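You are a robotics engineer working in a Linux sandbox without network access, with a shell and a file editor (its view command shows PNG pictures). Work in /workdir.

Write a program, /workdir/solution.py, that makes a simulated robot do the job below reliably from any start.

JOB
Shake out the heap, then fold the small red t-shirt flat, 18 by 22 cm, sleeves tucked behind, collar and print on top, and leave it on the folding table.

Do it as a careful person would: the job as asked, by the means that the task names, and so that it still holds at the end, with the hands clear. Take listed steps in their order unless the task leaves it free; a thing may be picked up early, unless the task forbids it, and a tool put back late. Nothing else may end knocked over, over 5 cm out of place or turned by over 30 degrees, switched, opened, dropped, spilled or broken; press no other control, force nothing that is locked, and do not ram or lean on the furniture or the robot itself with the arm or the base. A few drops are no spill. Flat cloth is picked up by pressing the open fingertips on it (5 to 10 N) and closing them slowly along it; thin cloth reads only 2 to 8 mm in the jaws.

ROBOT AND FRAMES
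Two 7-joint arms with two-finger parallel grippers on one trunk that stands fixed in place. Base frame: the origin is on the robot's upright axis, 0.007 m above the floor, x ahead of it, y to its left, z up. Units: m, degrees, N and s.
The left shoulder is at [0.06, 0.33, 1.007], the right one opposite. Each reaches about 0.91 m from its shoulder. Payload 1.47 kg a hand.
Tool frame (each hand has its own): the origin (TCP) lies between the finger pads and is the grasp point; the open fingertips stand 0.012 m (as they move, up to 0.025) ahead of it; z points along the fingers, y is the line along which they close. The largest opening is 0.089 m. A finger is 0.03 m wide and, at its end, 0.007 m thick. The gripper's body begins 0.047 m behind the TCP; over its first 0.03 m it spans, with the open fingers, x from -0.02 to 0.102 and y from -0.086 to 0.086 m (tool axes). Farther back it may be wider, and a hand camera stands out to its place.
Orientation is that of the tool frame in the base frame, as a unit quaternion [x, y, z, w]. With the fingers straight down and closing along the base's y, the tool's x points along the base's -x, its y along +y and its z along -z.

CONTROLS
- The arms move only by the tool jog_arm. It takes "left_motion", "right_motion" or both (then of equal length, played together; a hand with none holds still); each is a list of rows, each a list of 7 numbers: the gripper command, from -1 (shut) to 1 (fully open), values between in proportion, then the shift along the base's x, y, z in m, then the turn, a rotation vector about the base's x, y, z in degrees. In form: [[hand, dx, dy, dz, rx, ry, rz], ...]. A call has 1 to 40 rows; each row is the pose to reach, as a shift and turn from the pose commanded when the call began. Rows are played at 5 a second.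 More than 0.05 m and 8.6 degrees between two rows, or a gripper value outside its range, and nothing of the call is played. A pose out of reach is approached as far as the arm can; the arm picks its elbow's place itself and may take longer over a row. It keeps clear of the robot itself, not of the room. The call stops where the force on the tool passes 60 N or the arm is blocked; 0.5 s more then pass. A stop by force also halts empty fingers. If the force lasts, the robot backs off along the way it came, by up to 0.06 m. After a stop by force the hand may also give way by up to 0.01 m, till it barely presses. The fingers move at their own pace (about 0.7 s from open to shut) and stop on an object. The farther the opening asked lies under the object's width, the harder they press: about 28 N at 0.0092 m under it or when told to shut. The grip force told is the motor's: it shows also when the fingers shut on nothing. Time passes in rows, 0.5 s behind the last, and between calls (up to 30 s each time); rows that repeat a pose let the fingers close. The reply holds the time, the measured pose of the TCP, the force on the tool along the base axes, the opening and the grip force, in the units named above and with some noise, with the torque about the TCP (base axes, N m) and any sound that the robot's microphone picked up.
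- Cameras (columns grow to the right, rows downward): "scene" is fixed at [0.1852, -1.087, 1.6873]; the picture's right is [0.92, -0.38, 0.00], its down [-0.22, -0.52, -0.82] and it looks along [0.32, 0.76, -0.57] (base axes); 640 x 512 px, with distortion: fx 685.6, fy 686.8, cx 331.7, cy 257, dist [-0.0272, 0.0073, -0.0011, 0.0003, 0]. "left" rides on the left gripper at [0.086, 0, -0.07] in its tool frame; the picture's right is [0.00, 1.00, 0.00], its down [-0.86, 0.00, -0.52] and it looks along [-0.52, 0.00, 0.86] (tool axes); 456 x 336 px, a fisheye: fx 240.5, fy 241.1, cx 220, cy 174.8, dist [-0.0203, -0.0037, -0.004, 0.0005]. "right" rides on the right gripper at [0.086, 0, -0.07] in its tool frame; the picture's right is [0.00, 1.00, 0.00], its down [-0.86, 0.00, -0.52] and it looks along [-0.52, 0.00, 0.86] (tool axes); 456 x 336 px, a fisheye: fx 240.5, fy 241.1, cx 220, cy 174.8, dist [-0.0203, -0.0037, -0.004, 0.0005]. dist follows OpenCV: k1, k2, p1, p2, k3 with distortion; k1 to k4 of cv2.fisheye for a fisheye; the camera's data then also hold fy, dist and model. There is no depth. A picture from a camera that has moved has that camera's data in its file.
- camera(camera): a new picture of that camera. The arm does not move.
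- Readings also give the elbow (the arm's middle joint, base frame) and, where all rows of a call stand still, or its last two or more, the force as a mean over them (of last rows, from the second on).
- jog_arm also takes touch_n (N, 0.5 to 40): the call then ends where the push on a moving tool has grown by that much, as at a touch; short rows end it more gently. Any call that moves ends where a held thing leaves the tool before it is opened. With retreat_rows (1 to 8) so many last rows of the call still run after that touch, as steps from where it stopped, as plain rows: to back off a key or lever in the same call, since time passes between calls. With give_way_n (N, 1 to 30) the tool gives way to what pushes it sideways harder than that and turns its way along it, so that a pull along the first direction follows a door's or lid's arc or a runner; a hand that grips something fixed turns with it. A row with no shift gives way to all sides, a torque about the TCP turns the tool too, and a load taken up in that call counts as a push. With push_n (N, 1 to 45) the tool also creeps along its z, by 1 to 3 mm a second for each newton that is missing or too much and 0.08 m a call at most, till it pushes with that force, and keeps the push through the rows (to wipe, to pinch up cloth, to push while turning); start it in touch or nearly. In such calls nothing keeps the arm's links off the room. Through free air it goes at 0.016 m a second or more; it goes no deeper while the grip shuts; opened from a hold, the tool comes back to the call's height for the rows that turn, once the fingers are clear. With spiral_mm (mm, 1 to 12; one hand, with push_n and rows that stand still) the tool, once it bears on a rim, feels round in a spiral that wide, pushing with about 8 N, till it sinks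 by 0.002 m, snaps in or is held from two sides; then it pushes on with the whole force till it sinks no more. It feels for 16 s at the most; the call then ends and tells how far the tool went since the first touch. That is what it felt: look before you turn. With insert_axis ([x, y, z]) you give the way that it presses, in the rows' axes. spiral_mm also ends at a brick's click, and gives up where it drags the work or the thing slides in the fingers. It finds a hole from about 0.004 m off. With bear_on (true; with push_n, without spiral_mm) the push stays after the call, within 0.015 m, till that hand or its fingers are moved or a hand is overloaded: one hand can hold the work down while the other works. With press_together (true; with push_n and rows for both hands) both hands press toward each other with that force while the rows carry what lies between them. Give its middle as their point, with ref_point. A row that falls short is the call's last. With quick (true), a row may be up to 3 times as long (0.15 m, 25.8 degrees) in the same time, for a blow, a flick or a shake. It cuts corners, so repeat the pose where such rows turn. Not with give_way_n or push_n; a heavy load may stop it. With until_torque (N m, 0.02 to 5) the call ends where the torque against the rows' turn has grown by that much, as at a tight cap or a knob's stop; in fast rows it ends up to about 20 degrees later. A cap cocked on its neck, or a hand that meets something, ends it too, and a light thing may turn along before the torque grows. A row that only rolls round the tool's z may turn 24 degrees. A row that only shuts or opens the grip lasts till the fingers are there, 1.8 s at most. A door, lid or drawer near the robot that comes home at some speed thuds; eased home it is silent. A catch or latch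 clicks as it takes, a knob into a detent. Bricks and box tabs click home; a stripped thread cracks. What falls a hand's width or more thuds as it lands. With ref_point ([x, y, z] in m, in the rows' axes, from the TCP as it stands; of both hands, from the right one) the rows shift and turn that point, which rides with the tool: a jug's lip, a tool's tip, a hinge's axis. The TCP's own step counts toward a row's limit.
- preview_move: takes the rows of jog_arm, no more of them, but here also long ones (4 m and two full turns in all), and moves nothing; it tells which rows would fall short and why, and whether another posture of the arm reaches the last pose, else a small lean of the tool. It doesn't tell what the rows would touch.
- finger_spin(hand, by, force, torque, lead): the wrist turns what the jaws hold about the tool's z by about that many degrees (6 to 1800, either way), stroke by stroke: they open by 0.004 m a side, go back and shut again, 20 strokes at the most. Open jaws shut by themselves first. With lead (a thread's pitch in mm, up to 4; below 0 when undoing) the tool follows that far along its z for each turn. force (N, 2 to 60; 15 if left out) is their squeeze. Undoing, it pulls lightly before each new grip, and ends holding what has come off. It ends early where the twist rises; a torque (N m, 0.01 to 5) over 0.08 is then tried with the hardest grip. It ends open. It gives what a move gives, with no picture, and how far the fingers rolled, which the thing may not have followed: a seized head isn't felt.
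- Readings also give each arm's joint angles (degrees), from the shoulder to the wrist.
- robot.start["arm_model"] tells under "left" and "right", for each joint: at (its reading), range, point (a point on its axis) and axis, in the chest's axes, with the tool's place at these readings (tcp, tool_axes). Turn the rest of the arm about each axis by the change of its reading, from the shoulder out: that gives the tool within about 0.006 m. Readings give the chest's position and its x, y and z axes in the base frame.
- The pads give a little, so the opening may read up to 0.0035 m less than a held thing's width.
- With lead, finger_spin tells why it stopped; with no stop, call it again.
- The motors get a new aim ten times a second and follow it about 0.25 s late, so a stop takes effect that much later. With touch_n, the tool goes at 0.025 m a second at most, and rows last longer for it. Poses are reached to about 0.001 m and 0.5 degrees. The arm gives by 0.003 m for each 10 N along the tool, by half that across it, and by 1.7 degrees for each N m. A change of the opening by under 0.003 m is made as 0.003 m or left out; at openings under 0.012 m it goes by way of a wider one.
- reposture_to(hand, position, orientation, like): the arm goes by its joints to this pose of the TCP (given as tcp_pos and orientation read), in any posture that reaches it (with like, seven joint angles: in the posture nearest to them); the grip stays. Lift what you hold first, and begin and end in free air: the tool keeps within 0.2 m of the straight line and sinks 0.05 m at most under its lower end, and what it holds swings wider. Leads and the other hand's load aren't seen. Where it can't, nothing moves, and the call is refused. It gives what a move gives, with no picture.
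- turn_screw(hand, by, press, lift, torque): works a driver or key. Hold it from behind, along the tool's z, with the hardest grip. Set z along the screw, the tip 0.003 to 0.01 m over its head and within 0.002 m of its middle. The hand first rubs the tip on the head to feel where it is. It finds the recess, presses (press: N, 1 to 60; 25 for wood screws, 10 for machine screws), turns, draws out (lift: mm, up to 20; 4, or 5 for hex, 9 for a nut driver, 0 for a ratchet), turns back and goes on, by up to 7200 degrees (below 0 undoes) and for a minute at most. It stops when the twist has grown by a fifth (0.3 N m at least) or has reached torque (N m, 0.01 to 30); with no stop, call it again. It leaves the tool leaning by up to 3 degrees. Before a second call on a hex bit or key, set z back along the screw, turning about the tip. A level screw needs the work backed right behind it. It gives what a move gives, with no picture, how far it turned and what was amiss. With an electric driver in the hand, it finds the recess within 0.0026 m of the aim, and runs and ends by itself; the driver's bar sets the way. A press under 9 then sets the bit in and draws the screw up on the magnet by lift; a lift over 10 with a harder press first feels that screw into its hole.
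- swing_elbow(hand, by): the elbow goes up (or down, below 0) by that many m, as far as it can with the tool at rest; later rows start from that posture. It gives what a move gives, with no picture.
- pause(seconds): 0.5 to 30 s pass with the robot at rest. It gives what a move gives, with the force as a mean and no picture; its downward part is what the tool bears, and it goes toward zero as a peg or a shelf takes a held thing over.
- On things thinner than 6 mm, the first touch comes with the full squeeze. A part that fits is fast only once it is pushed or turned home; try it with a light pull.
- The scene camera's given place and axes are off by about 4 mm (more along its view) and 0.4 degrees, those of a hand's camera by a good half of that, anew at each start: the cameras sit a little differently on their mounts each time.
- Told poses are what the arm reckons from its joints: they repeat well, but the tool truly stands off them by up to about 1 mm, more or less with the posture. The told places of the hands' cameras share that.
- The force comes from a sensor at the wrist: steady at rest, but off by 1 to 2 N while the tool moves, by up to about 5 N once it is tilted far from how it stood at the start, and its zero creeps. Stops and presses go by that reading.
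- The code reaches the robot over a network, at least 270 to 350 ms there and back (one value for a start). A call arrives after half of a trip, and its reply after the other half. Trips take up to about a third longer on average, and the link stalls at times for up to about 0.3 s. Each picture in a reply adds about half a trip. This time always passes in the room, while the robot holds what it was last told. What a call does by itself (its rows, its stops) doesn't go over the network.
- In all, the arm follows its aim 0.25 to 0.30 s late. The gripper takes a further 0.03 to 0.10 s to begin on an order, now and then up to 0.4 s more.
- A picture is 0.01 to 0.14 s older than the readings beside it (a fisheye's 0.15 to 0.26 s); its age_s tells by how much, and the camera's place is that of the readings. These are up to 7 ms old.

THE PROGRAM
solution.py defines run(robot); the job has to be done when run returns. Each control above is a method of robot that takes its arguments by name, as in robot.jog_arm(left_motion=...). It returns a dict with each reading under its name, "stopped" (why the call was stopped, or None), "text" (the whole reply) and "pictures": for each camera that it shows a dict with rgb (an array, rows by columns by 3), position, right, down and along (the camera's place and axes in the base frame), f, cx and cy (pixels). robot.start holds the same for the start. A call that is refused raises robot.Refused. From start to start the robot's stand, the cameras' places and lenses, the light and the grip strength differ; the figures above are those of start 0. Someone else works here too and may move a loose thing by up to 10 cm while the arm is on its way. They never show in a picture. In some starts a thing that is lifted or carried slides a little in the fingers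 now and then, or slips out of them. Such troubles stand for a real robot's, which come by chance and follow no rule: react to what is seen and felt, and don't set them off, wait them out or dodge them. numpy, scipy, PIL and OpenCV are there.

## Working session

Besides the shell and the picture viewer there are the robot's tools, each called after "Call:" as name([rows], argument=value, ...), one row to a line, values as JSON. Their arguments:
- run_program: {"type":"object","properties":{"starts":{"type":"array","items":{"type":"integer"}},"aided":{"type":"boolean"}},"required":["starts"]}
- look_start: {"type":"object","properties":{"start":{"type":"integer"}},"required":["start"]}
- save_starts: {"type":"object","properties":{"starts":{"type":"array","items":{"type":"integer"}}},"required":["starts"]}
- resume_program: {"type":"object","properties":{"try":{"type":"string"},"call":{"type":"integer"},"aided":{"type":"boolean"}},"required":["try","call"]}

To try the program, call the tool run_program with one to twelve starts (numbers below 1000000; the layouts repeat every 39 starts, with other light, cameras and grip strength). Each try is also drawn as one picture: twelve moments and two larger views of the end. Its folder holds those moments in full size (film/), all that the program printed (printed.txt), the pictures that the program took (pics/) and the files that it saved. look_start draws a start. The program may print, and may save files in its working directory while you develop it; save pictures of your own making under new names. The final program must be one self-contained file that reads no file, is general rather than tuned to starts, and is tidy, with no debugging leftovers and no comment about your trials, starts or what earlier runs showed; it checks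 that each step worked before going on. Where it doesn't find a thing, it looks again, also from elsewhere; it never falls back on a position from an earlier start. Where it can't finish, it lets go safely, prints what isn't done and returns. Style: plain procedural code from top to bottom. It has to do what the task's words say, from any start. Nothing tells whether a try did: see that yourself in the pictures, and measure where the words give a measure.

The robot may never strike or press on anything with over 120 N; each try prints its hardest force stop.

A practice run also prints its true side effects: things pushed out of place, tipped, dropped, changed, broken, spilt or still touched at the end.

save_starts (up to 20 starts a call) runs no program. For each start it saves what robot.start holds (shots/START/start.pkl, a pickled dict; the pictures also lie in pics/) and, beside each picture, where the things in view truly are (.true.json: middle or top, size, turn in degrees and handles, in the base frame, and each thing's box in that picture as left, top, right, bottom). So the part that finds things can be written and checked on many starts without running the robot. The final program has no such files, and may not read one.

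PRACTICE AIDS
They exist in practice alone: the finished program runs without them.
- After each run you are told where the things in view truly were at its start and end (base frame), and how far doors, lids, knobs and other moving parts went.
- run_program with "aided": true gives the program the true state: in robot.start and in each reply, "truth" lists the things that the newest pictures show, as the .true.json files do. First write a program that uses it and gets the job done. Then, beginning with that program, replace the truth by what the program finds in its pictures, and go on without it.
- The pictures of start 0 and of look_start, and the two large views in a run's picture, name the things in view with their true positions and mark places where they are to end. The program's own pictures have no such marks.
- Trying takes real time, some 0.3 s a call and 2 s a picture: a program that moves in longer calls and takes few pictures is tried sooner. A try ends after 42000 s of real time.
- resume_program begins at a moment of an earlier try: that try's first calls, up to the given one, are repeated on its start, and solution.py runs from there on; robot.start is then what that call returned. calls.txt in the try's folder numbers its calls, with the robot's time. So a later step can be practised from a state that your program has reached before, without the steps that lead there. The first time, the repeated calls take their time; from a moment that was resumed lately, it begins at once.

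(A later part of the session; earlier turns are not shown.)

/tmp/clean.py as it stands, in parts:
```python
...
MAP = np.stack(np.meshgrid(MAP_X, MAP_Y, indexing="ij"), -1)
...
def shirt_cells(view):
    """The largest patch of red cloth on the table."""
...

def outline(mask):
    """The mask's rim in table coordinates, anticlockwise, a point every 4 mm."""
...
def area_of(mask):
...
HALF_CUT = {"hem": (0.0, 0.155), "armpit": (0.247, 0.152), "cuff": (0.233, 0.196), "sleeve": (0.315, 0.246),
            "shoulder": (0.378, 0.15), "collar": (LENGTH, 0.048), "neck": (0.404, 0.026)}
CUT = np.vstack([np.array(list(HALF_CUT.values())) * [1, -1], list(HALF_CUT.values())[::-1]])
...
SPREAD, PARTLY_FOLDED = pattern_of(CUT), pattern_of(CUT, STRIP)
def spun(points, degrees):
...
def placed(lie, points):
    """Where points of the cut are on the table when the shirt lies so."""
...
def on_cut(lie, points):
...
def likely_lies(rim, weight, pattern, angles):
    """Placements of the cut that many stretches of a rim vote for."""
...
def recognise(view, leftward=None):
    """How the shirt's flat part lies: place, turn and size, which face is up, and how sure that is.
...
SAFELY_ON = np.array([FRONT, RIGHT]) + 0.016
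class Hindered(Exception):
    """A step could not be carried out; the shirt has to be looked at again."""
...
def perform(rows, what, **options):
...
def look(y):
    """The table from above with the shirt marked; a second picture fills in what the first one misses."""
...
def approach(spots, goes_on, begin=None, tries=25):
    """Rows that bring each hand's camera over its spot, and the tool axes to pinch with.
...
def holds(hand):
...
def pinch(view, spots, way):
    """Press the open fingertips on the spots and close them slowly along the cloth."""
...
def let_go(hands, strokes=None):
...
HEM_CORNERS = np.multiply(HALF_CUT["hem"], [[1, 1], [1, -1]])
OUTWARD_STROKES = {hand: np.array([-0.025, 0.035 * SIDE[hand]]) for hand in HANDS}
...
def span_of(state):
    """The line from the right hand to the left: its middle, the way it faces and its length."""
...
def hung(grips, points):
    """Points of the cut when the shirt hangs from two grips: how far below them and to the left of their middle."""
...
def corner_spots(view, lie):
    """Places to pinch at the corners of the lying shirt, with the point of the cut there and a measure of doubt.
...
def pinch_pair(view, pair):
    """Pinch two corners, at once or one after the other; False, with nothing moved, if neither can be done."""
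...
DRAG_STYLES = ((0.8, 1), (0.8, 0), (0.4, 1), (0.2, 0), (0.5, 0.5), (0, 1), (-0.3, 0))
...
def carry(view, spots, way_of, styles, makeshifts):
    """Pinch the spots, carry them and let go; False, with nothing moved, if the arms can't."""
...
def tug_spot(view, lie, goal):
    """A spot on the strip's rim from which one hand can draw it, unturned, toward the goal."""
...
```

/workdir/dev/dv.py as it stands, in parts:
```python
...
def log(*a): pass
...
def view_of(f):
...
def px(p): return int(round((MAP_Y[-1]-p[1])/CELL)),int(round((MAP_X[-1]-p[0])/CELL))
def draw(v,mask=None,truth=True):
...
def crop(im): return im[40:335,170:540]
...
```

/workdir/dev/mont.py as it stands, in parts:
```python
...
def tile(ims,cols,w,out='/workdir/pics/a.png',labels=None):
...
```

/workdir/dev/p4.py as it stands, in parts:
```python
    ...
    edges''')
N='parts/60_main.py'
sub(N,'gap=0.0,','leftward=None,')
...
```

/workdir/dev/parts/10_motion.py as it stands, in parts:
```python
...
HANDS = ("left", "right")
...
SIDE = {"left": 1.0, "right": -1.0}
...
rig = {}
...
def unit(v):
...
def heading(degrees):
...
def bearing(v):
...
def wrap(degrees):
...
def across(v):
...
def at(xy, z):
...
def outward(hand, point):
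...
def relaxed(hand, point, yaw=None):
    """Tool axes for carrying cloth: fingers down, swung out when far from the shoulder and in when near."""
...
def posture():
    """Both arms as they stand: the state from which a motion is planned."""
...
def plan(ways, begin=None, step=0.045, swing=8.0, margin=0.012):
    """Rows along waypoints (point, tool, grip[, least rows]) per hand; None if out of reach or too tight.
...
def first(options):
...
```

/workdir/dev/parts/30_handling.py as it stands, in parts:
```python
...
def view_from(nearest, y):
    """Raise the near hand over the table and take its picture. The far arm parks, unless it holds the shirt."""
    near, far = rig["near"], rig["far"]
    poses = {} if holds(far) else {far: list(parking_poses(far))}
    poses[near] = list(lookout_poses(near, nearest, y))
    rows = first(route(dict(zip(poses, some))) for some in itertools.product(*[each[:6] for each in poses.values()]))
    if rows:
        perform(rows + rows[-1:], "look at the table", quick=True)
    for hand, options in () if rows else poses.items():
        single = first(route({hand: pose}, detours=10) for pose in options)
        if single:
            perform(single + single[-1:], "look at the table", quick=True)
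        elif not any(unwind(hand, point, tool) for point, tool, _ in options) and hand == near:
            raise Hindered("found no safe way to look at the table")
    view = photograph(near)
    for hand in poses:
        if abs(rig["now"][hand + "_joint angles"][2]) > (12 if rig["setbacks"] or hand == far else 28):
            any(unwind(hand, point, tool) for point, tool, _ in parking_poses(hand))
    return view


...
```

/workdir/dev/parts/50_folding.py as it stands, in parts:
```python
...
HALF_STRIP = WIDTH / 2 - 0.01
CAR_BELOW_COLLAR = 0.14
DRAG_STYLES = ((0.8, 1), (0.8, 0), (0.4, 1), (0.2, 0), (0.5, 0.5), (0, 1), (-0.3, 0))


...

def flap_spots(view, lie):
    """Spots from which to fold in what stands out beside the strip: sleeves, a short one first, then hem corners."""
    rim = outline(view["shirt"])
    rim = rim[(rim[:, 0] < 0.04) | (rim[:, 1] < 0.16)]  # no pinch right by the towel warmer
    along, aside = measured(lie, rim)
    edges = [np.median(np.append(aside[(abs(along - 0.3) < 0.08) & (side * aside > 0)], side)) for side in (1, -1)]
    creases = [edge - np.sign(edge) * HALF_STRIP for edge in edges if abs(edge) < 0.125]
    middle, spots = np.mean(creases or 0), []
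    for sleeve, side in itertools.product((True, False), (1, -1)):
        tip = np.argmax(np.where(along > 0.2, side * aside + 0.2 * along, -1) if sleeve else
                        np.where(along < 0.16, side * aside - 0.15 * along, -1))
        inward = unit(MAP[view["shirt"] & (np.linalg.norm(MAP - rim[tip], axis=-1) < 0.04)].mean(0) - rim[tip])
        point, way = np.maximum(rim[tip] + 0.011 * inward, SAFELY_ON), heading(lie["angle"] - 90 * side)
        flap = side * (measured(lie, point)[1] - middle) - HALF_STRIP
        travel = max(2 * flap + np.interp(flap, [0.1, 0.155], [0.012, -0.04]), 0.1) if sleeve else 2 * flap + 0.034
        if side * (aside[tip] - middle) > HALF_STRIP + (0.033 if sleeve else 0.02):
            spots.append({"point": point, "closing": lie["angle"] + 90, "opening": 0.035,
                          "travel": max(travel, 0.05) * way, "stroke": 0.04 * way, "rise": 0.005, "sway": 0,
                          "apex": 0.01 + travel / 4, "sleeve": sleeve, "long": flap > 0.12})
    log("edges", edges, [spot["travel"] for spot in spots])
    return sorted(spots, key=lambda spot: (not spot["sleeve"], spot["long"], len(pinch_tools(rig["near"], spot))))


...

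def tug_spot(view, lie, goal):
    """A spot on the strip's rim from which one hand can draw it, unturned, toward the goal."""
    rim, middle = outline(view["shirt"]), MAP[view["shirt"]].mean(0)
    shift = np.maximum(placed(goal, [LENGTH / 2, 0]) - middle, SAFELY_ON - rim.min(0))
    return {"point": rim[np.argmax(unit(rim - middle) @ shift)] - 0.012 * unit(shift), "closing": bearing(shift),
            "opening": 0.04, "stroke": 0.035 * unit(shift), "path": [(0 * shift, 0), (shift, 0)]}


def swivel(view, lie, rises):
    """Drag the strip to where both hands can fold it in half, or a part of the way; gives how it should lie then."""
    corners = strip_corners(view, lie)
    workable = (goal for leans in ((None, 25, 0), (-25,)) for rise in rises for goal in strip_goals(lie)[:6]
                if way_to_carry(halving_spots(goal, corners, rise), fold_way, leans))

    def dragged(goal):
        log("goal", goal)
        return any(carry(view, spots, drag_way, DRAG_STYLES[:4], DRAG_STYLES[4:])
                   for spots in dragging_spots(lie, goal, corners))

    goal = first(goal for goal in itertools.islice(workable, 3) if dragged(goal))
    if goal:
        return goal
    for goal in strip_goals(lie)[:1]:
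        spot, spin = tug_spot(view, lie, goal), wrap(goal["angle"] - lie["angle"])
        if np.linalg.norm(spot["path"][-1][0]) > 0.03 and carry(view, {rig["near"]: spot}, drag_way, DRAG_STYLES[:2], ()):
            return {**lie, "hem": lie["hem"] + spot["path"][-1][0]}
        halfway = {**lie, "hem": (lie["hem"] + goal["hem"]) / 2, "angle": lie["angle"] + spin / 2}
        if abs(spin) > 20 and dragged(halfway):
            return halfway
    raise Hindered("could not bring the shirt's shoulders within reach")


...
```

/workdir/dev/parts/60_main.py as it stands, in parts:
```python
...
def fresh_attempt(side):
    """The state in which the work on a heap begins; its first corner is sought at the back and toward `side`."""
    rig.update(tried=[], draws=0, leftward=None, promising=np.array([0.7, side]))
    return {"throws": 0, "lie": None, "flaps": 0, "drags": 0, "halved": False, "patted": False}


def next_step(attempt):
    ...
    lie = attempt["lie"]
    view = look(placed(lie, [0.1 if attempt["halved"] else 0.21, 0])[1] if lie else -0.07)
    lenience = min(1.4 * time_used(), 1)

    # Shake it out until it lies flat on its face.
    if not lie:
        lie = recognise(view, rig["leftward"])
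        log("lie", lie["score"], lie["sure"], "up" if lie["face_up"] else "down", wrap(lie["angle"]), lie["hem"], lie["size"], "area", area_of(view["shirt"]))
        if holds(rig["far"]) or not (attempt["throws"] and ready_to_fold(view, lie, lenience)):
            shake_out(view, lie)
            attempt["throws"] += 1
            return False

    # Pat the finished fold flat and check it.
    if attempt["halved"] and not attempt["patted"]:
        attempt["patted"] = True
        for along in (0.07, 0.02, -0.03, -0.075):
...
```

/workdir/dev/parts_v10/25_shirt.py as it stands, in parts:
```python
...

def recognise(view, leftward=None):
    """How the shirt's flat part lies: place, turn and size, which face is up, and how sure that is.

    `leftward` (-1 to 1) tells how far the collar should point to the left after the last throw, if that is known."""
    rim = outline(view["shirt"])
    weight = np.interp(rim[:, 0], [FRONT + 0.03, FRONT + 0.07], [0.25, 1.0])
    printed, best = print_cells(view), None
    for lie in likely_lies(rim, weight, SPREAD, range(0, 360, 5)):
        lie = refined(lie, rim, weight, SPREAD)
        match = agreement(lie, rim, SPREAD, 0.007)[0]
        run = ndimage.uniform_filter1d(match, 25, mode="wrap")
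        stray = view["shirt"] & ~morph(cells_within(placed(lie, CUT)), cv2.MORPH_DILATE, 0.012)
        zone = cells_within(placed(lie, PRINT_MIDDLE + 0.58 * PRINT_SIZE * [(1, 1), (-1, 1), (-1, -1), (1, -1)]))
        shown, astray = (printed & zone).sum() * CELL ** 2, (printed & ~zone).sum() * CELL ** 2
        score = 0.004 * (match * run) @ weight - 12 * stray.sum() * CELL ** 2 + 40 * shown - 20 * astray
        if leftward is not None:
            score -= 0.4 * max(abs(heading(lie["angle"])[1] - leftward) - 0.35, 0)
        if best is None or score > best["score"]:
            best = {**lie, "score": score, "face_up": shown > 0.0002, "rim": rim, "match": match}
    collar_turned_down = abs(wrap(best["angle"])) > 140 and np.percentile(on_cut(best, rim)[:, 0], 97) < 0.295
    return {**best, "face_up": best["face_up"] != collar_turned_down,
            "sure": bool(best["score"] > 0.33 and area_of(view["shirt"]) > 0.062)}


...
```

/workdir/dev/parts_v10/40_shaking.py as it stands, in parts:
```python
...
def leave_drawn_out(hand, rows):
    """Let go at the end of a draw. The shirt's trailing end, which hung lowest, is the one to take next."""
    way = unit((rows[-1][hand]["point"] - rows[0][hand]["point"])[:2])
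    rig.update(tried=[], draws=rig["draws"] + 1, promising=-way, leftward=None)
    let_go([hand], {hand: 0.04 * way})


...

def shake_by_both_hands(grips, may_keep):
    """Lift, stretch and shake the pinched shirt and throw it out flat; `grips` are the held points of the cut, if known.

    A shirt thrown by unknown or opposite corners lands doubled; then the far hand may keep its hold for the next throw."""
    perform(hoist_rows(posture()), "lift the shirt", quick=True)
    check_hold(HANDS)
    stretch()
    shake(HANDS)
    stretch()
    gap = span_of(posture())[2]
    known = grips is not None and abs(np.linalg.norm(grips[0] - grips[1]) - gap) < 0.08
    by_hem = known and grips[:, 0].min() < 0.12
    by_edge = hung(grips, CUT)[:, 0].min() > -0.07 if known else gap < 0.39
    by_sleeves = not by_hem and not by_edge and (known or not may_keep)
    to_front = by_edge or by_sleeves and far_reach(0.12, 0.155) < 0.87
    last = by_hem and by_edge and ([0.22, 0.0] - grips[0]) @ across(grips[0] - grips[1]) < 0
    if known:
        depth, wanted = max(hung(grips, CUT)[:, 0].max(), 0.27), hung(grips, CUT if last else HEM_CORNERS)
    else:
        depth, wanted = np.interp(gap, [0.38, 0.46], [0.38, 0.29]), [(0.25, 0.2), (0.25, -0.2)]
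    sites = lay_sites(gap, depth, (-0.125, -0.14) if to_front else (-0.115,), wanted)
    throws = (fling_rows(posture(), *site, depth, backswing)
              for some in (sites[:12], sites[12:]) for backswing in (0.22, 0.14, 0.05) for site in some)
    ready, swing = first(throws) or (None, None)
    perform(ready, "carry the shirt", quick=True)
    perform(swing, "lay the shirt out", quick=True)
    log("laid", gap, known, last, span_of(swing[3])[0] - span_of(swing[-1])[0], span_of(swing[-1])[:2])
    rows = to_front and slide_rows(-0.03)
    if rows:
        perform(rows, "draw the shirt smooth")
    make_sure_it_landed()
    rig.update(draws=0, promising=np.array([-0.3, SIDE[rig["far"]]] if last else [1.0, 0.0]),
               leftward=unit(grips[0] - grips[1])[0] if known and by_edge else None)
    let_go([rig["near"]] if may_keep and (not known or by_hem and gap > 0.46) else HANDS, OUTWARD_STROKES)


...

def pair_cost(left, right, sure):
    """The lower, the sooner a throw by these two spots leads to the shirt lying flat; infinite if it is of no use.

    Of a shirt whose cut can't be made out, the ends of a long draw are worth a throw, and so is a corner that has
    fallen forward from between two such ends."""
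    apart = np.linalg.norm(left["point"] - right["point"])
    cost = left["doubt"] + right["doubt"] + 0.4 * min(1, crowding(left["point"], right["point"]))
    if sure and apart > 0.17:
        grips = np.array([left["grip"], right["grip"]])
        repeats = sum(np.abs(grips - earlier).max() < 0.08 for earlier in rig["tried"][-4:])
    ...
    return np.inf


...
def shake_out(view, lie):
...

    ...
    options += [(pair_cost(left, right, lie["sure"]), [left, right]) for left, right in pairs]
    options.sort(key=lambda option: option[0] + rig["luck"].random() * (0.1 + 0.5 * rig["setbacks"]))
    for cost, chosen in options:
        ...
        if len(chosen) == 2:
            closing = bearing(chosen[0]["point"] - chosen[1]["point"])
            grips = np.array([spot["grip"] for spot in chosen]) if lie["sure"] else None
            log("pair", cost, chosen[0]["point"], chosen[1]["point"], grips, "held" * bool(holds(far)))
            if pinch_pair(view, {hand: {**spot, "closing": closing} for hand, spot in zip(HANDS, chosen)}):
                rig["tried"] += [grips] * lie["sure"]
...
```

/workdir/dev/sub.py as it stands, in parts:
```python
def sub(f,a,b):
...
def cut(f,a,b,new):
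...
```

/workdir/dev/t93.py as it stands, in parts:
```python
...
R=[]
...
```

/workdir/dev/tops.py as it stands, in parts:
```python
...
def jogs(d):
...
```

```bash
cd /workdir/dev; cp -r parts parts_v11; python3 - <<'E'
from sub import *
P='parts/60_main.py'
sub(S,'''def pair_cost(left, right, sure):''','''def passing_rows(begin, goal):
    """Rows that carry the near hand's pinch round the towel warmer and set it down."""
    near, held = rig["near"], begin[rig["near"]]["point"][:2]
    lift = at(held - 0.02 * heading(outward(near, held)), 0.08)
    ways = ([np.array([x, 0.08, 0.12]), at(goal - [0, 0.05], 0.09), at(goal, 0.04)] for x in (-0.02, -0.07))
    return first(plan({near: [(lift, None, None, 2)] + [(point, relaxed(near, point), None) for point in way]}, begin,
                      step=0.06, swing=20) for way in ways)


def pass_corner(view, pair):
    """Like pinch_pair, for a hem at the back: the near hand first lays the far hand's corner down beside the shirt."""
    near, far = rig["near"], rig["far"]
    goal = np.array([-0.1, max(MAP[view["shirt"]][:, 1].max() + 0.05, 0.22)])
    way = approach({near: pair[far]}, lambda state: passing_rows(state, goal), tries=4)
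    log("pass", goal, bool(way) or rig["why"])
    if not way:
        return False
    pinch(view, {near: pair[far]}, way)
    perform(passing_rows(posture(), goal), "pass a corner over", quick=True)
    let_go([near], OUTWARD_STROKES | {near: np.array([-0.01, 0.04])})
    view = look(0)
    spots = corner_spots(view, {**recognise(view), "sure": False})
    passed = min(spots, key=lambda spot: np.linalg.norm(spot["point"] - goal), default=None)
    others = [spot for spot in spots if 0.2 < np.linalg.norm(spot["point"] - passed["point"]) < 0.36]
    rearmost = max(others, key=lambda spot: spot["point"][0] - 0.1 * spot["doubt"], default=None)
    if not rearmost or not pinch_pair(view, {far: passed, near: rearmost}):
        raise Hindered("lost track of the hem")
    return True


def pair_cost(left, right, sure):''')
sub(S,'''    let_go([near], OUTWARD_STROKES | {near: np.array([-0.01, 0.04])})''','''    let_go([near], {near: np.array([-0.01, 0.04])})''')
sub(S,'''    near, far = rig["near"], rig["far"]
    free = {hand: spot for hand, spot in pair.items() if not spot["held"]}
''','''    near, far, closing = rig["near"], rig["far"], bearing(pair["left"]["point"] - pair["right"]["point"])
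    pair = {hand: {**pair[hand], "closing": closing} for hand in HANDS}
    free = {hand: spot for hand, spot in pair.items() if not spot["held"]}
''')
sub(S,'''    options.sort(key=lambda option: option[0] + rig["luck"]''','''    hem = [spot for corner in HEM_CORNERS for spot in spots
           if np.linalg.norm(spot["grip"] - corner) < 0.03 and spot["point"][0] > 0.03]
    if lie["sure"] and len(hem) == 2 and far == "left":  # only on the left does the table go on beside the shirt
        options.append((pair_cost(*hem, True) + 0.9, hem))
    options.sort(key=lambda option: option[0] + rig["luck"]''')
sub(S,'''            closing = bearing(chosen[0]["point"] - chosen[1]["point"])
            grips =''','''            pair = dict(zip(HANDS, chosen))
            grips =''')
sub(S,'''            if pinch_pair(view, {hand: {**spot, "closing": closing} for hand, spot in zip(HANDS, chosen)}):''','''            if pinch_pair(view, pair) or chosen is hem and pass_corner(view, pair):''')
sub(S,'''    rig.update(draws=0, promising=np.array([-0.3, SIDE[rig["far"]]] if last else [1.0, 0.0]),''','''    rig.update(draws=0, smoothed=[], promising=np.array([-0.3, SIDE[rig["far"]]] if last else [1.0, 0.0]),''')
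sub(F,'''def flap_spots(view, lie):''','''def smoothing_spots(view, lie):
    """Spots from which to draw the shoulders and the hem's corners out to where they belong, the farthest off first."""
    rim, spots = on_cut(lie, lie["rim"]), []
    for end, side in itertools.product(("shoulder", "hem"), (1, -1)):
        tip = rim[np.argmax(rim @ heading(side * (55 if end == "shoulder" else 135)))] * [1, side]
        off = HALF_CUT[end] - tip
        if end == "shoulder":
            off = np.array([max(off @ [1, 0.5], 0), 0.03])
        inward = unit(MAP[view["shirt"] & (np.linalg.norm(MAP - placed(lie, tip * [1, side]), axis=-1) < 0.04)].mean(0)
                      - placed(lie, tip * [1, side]))
        point = np.maximum(placed(lie, tip * [1, side]) + 0.011 * inward, SAFELY_ON)
        pull = spun(unit(off) * [1, side], lie["angle"]) * min(np.linalg.norm(off) + 0.015, 0.1)
        pull = np.clip(point + pull, SAFELY_ON, [0.3, 0.14 if point[0] > -0.02 else 0.3]) - point
        if min(np.linalg.norm(off), pull @ spun(unit(off) * [1, side], lie["angle"])) > 0.028:
            spots.append({"point": point, "closing": bearing(pull), "opening": 0.035, "stroke": 0.035 * unit(pull),
                          "path": [(0 * pull, 0), (pull, 0)], "name": (end, side)})
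    return sorted(spots, key=lambda spot: -np.linalg.norm(spot["path"][-1][0]))


def smooth_out(view, lie):
    """Draw out one corner of a shirt that has landed on its face, but creased; False if there is no use in that."""
    if not lie["sure"] or lie["face_up"] or rig["leftward"] is None or not 0.09 < area_of(view["shirt"]) < SMOOTH_AREA:
        return False
    for spot in smoothing_spots(view, lie) if len(rig["smoothed"]) < 3 else ():
        if spot["name"] not in rig["smoothed"] and carry(view, {rig["near"]: spot}, drag_way, DRAG_STYLES[1::-1], ()):
            log("smooth", spot["name"], spot["path"][-1][0])
            rig["smoothed"].append(spot["name"])
            return True
    return False


def flap_spots(view, lie):''')
sub(F,'CAR_BELOW_COLLAR = 0.14\n','CAR_BELOW_COLLAR = 0.14\nSMOOTH_AREA = 0.133\n')
sub(F,'def tug_spot(view, lie, goal):','def tug_spot(view, goal):')
sub(F,'tug_spot(view, lie, goal), wrap','tug_spot(view, goal), wrap')
sub(P,'''        if holds(rig["far"]) or not (attempt''','''        if not holds(rig["far"]) and smooth_out(view, lie):
            return False
        if holds(rig["far"]) or not (attempt''')
E
cat > t95.py <<'E'
from dv import *
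exec(open('t93.py').read().split('R.sort()')[0]); R.sort(); ims=[]
for _,f,l in R:
    v=view_of(f); v['shirt']=shirt_cells(v); lie=recognise(v); im=draw(v,None,False)
    if lie['sure'] and not lie['face_up']:
        cv2.polylines(im,[np.array([px(p) for p in placed(lie,CUT)])],True,(0,160,0),1)
        for k,s in enumerate(smoothing_spots(v,lie)): cv2.arrowedLine(im,px(s['point']),px(s['point']+s['path'][-1][0]),(255,0,0) if k else (0,0,0),2)
    ims.append(crop(im))
tile(ims,9,215,labels=[r[2] for r in R])
E
python3 t95.py BCD 028 029 030; cat brief.py
```

```text
"""one line per run"""
import sys,re
import numpy as np
M={'H':(0,.155),'A':(.247,.152),'C':(.233,.196),'T':(.315,.246),'S':(.378,.15),'N':(.42,.048)}
def name(g):
    d,k=min((np.hypot(g[0]-x,abs(g[1])-y),k) for k,(x,y) in M.items()); return (k if d<0.06 else '?')+'rl'[int(g[1]>0)]
for d in sorted(sys.argv[1:] if __name__=="__main__" else [],key=lambda d:int(d.split('start')[-1])):
    out=[];pend=None;n=0;t=''
    for l in open(d+'/log.txt'):
        w=l.split()
        if not w: continue
        if w[0]=='==': out.append(f"|{w[3][1:]}"); t=w[2]; n=0
        elif w[0]=='pair':
            m=re.search(r'(\[\[.*\]\])',l); pend=''.join(map(name,eval(m.group(1)))) if m else 'CREASE' if 'crease' in l else '??'; pend='-'*n+pend+'*'*('held' in l); n+=1
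        elif w[0]=='single' and w[-1]=='True': pend='1'
        elif w[0]=='carry': out.append(('SW' if 'None None' in l else 'S'+l.split(')}')[0][-4:] if l.count(':(')==2 else 'F'+l.split('{')[1][0]) if w[-1]=='True' else '.')
        elif len(w)>1 and w[1]=='pinch' and pend: out.append(pend+('s' if l.count(']w')==1 else '')); pend=None
        elif w[0]=='HINDERED': out.append('!<'+' '.join(w[1:]).replace('found no safe way to','nw')[:50]+'>')
        elif w[0] in('exp','no','rect','GONE','STOPPED','done','Not','The','CAP','short') or 'Error' in w[0]: out.append(l.strip()[:60])
    print(d.split('start')[-1],t,' '.join(out))
```

View /workdir/pics/a.png

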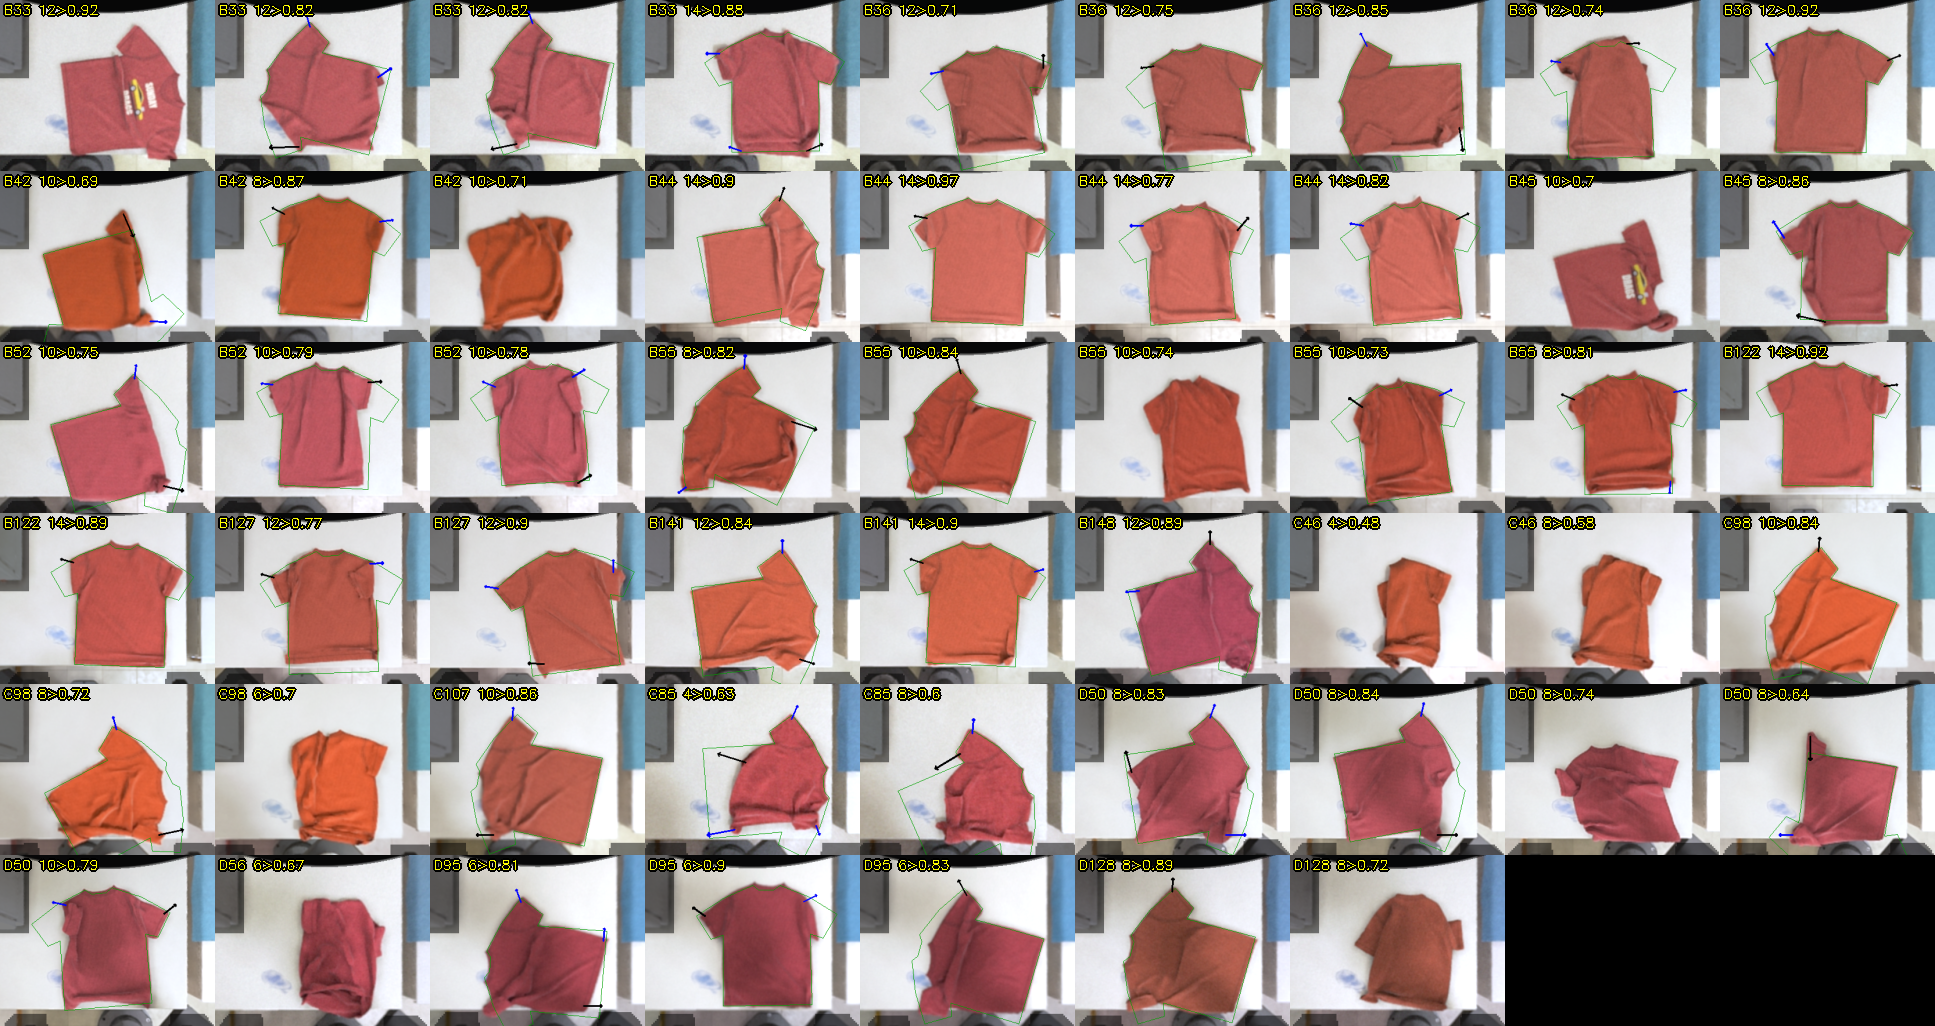

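```bash
cd /workdir/dev; python3 - <<'E'
from sub import *
P='parts/60_main.py'
sub(S,'''def shake_by_both_hands(grips, may_keep):''','''def thrown_lie(grips):
    """How the shirt would lie if it were spread out ahead of the hands, which hold these points of the cut."""
    face_up = ([0.22, 0.0] - grips[0]) @ across(grips[0] - grips[1]) > 0
    left, right = grips * [1, -1 if face_up else 1]
    middle, facing, _ = span_of(posture())
    angle = facing + 90 - bearing(left - right)
    return {"hem": middle - spun((left + right) / 2, angle), "angle": angle, "size": 1.0, "face_up": face_up}


def shake_by_both_hands(grips, may_keep):''')
sub(S,'''by_hem and by_edge and ([0.22, 0.0] - grips[0]) @ across(grips[0] - grips[1]) < 0''','''by_hem and by_edge and not thrown_lie(grips)["face_up"]''')
sub(S,'''leftward=unit(grips[0] - grips[1])[0] if known and by_edge else None)''','''thrown=thrown_lie(grips) if known and by_edge else None)''')
sub(S,'promising=-way, leftward=None','promising=-way, thrown=None')
sub(P,'leftward=None','thrown=None'); sub(P,'rig["leftward"]','rig["thrown"]')
sub(R,'def recognise(view, leftward=None):','def recognise(view, expected=None):')
sub(R,'''    `leftward` (-1 to 1) tells how far the collar should point to the left after the last throw, if that is known."""''','''    `expected` is how it should lie after the last throw, if that is known."""''')
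sub(R,'''    for lie in likely_lies(rim, weight, SPREAD, range(0, 360, 5)):
''','''    for lie in likely_lies(rim, weight, SPREAD, range(0, 360, 5)) + [expected] * bool(expected):
''')
sub(R,'''        if leftward is not None:
            score -= 0.4 * max(abs(heading(lie["angle"])[1] - leftward) - 0.35, 0)
''','''        if expected:
            off = np.linalg.norm(placed(lie, CUT) - placed(expected, CUT), axis=1).mean()
            score += np.interp(off, [0.05, 0.1, 0.25], [0.25, 0.1, -0.1])
''')
cut(F,'def smoothing_spots(','def flap_spots(','''def rim_spot(view, tip):
    """The point to pinch at a tip of the shirt's rim."""
    inward = unit(MAP[view["shirt"] & (np.linalg.norm(MAP - tip, axis=-1) < 0.04)].mean(0) - tip)
    return np.maximum(tip + 0.011 * inward, SAFELY_ON)


def pulling_spot(point, shift):
    return {"point": point, "closing": bearing(shift), "opening": 0.037, "stroke": 0.035 * unit(shift),
            "path": [(0 * shift, 0), (shift, 0)], "shift": shift}


def smoothing_spots(view, lie):
    """Spots from which to draw a thrown shirt's two far corners out to where they belong, the farther off first."""
    rim, spots = outline(view["shirt"]), []
    for corner, side in itertools.product(("sleeve", "hem"), (1, -1)):
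        points = on_cut(lie, rim) * [1, side]
        tip = np.argmax(points @ heading(60 if corner == "sleeve" else 135))
        if corner == "sleeve":
            narrow = max(HALF_CUT["armpit"][1] - points[abs(points[:, 0] - 0.15) < 0.02, 1].max(initial=0), 0)
            off = np.array([max((HALF_CUT[corner] - points[tip] - [0, narrow]) @ [1, 0.55], 0) + 0.012, narrow + 0.025])
        else:
            off = np.clip(HALF_CUT[corner] - points[tip], [-1, 0], [0, 1]) + [-0.012, 0.012]
        point, shift = rim_spot(view, rim[tip]), spun(off.clip(-0.09, 0.09) * [1, side], lie["angle"])
        shift = np.clip(point + shift, np.minimum(point, SAFELY_ON), np.maximum(point, [0.3, 0.14])) - point
        if placed(lie, np.multiply(HALF_CUT[corner], [1, side]))[0] > 0 and np.linalg.norm(shift) > 0.032:
            spots.append({**pulling_spot(point, shift), "corner": (corner, side)})
    return sorted(spots, key=lambda spot: -np.linalg.norm(spot["shift"]))


def smooth_out(view, lie):
    """Draw out one corner of a shirt that was thrown onto its face but lies creased; False if that is of no use."""
    thrown = rig["thrown"]
    as_thrown = thrown and lie["sure"] and abs(wrap(lie["angle"] - thrown["angle"])) < 30
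    if as_thrown and not lie["face_up"] and not holds(rig["far"]) and 0.085 < area_of(view["shirt"]) < SMOOTH_AREA:
        for spot in smoothing_spots(view, thrown):
            if spot["corner"] not in rig["smoothed"] and carry(view, {rig["near"]: spot}, drag_way, DRAG_STYLES[1::-1], ()):
                log("smooth", spot["corner"], spot["shift"])
                rig["smoothed"].append(spot["corner"])
                return True
    return False


''')
sub(F,'''        inward = unit(MAP[view["shirt"] & (np.linalg.norm(MAP - rim[tip], axis=-1) < 0.04)].mean(0) - rim[tip])
        point, way = np.maximum(rim[tip] + 0.011 * inward, SAFELY_ON), heading''','''        point, way = rim_spot(view, rim[tip]), heading''')
sub(F,'''    return {"point": rim[np.argmax(unit(rim - middle) @ shift)] - 0.012 * unit(shift), "closing": bearing(shift),
            "opening": 0.04, "stroke": 0.035 * unit(shift), "path": [(0 * shift, 0), (shift, 0)]}''','''    return pulling_spot(rim[np.argmax(unit(rim - middle) @ shift)] - 0.012 * unit(shift), shift)''')
sub(F,'''np.linalg.norm(spot["path"][-1][0]) > 0.03 and''','''np.linalg.norm(spot["shift"]) > 0.03 and''')
sub(F,'''lie["hem"] + spot["path"][-1][0]}''','''lie["hem"] + spot["shift"]}''')
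sub(P,'''if not holds(rig["far"]) and smooth_out''','if smooth_out')
E
cat > t96.py <<'E'
"""known edge throws: t96.py stands batches"""
from tops import *
import dv
def stand(n):
    n%=39
    return 'C' if n in(7,20,29) else 'D' if n in(2,11,17) else 'B' if n in(3,5,6,10,13,16,18,22,23,24,27,31,32,33,36) else 'A'
ims=[];lab=[]
for d in sorted(sum([glob.glob(f'../runs/{p}_start*') for p in sys.argv[2:]],[]),key=lambda d:stand(int(d.split('start')[-1]))):
    n=int(d.split('start')[-1]); L=open(d+'/log.txt').read().split('\n'); J=jogs(d)
    if stand(n) not in sys.argv[1]: continue
    for i,l in enumerate(L):
        m=re.match(r'\s*laid ([\d.]+) True',l); o=[x.split() for x in L[i:] if x.startswith('==')]
        if not m or not o: continue
        g=np.array(eval(re.search(r'(\[\[.*\]\])',[x for x in L[:i] if x.strip().startswith('pair')][-1])[1]))
        if hung(g,CUT)[:,0].min()<-0.07 or float(o[0][3])>0.89: continue
        v=view_of(glob.glob(f'{d}/{o[0][1]}_*')[0]); v['shirt']=shirt_cells(v); t=rig['now']['t']
        rig['now']=[a for a,k,b in J if b['t']<t and a['left_gripper_width']<0.015 and a['right_gripper_width']<0.015][-1]; th=thrown_lie(g)
        lie=recognise(v,th); im=draw(v,None,True)
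        if lie['sure']: cv2.polylines(im,[np.array([px(p) for p in placed(lie,CUT)])],True,(0,160,0) if not lie['face_up'] else (200,0,200),1)
        if lie['sure'] and not lie['face_up'] and abs(wrap(lie['angle']-th['angle']))<30:
            cv2.polylines(im,[np.array([px(p) for p in placed(th,CUT)])],True,(150,150,150),1)
            for k,s in enumerate(smoothing_spots(v,th)): cv2.arrowedLine(im,px(s['point']),px(s['point']+s['shift']),(255,0,0) if k else (0,0,0),2)
        ims.append(crop(im)); lab.append(f"{stand(n)}{n} {o[0][3]} {lie['score']:.2f}"+'U'*int(th['face_up']))
tile(ims,11,175,labels=lab)
E
time python3 t96.py ABCD 029 030 028
```

```text
real	0m20.333s
user	0m19.423s
sys	0m0.414s
```

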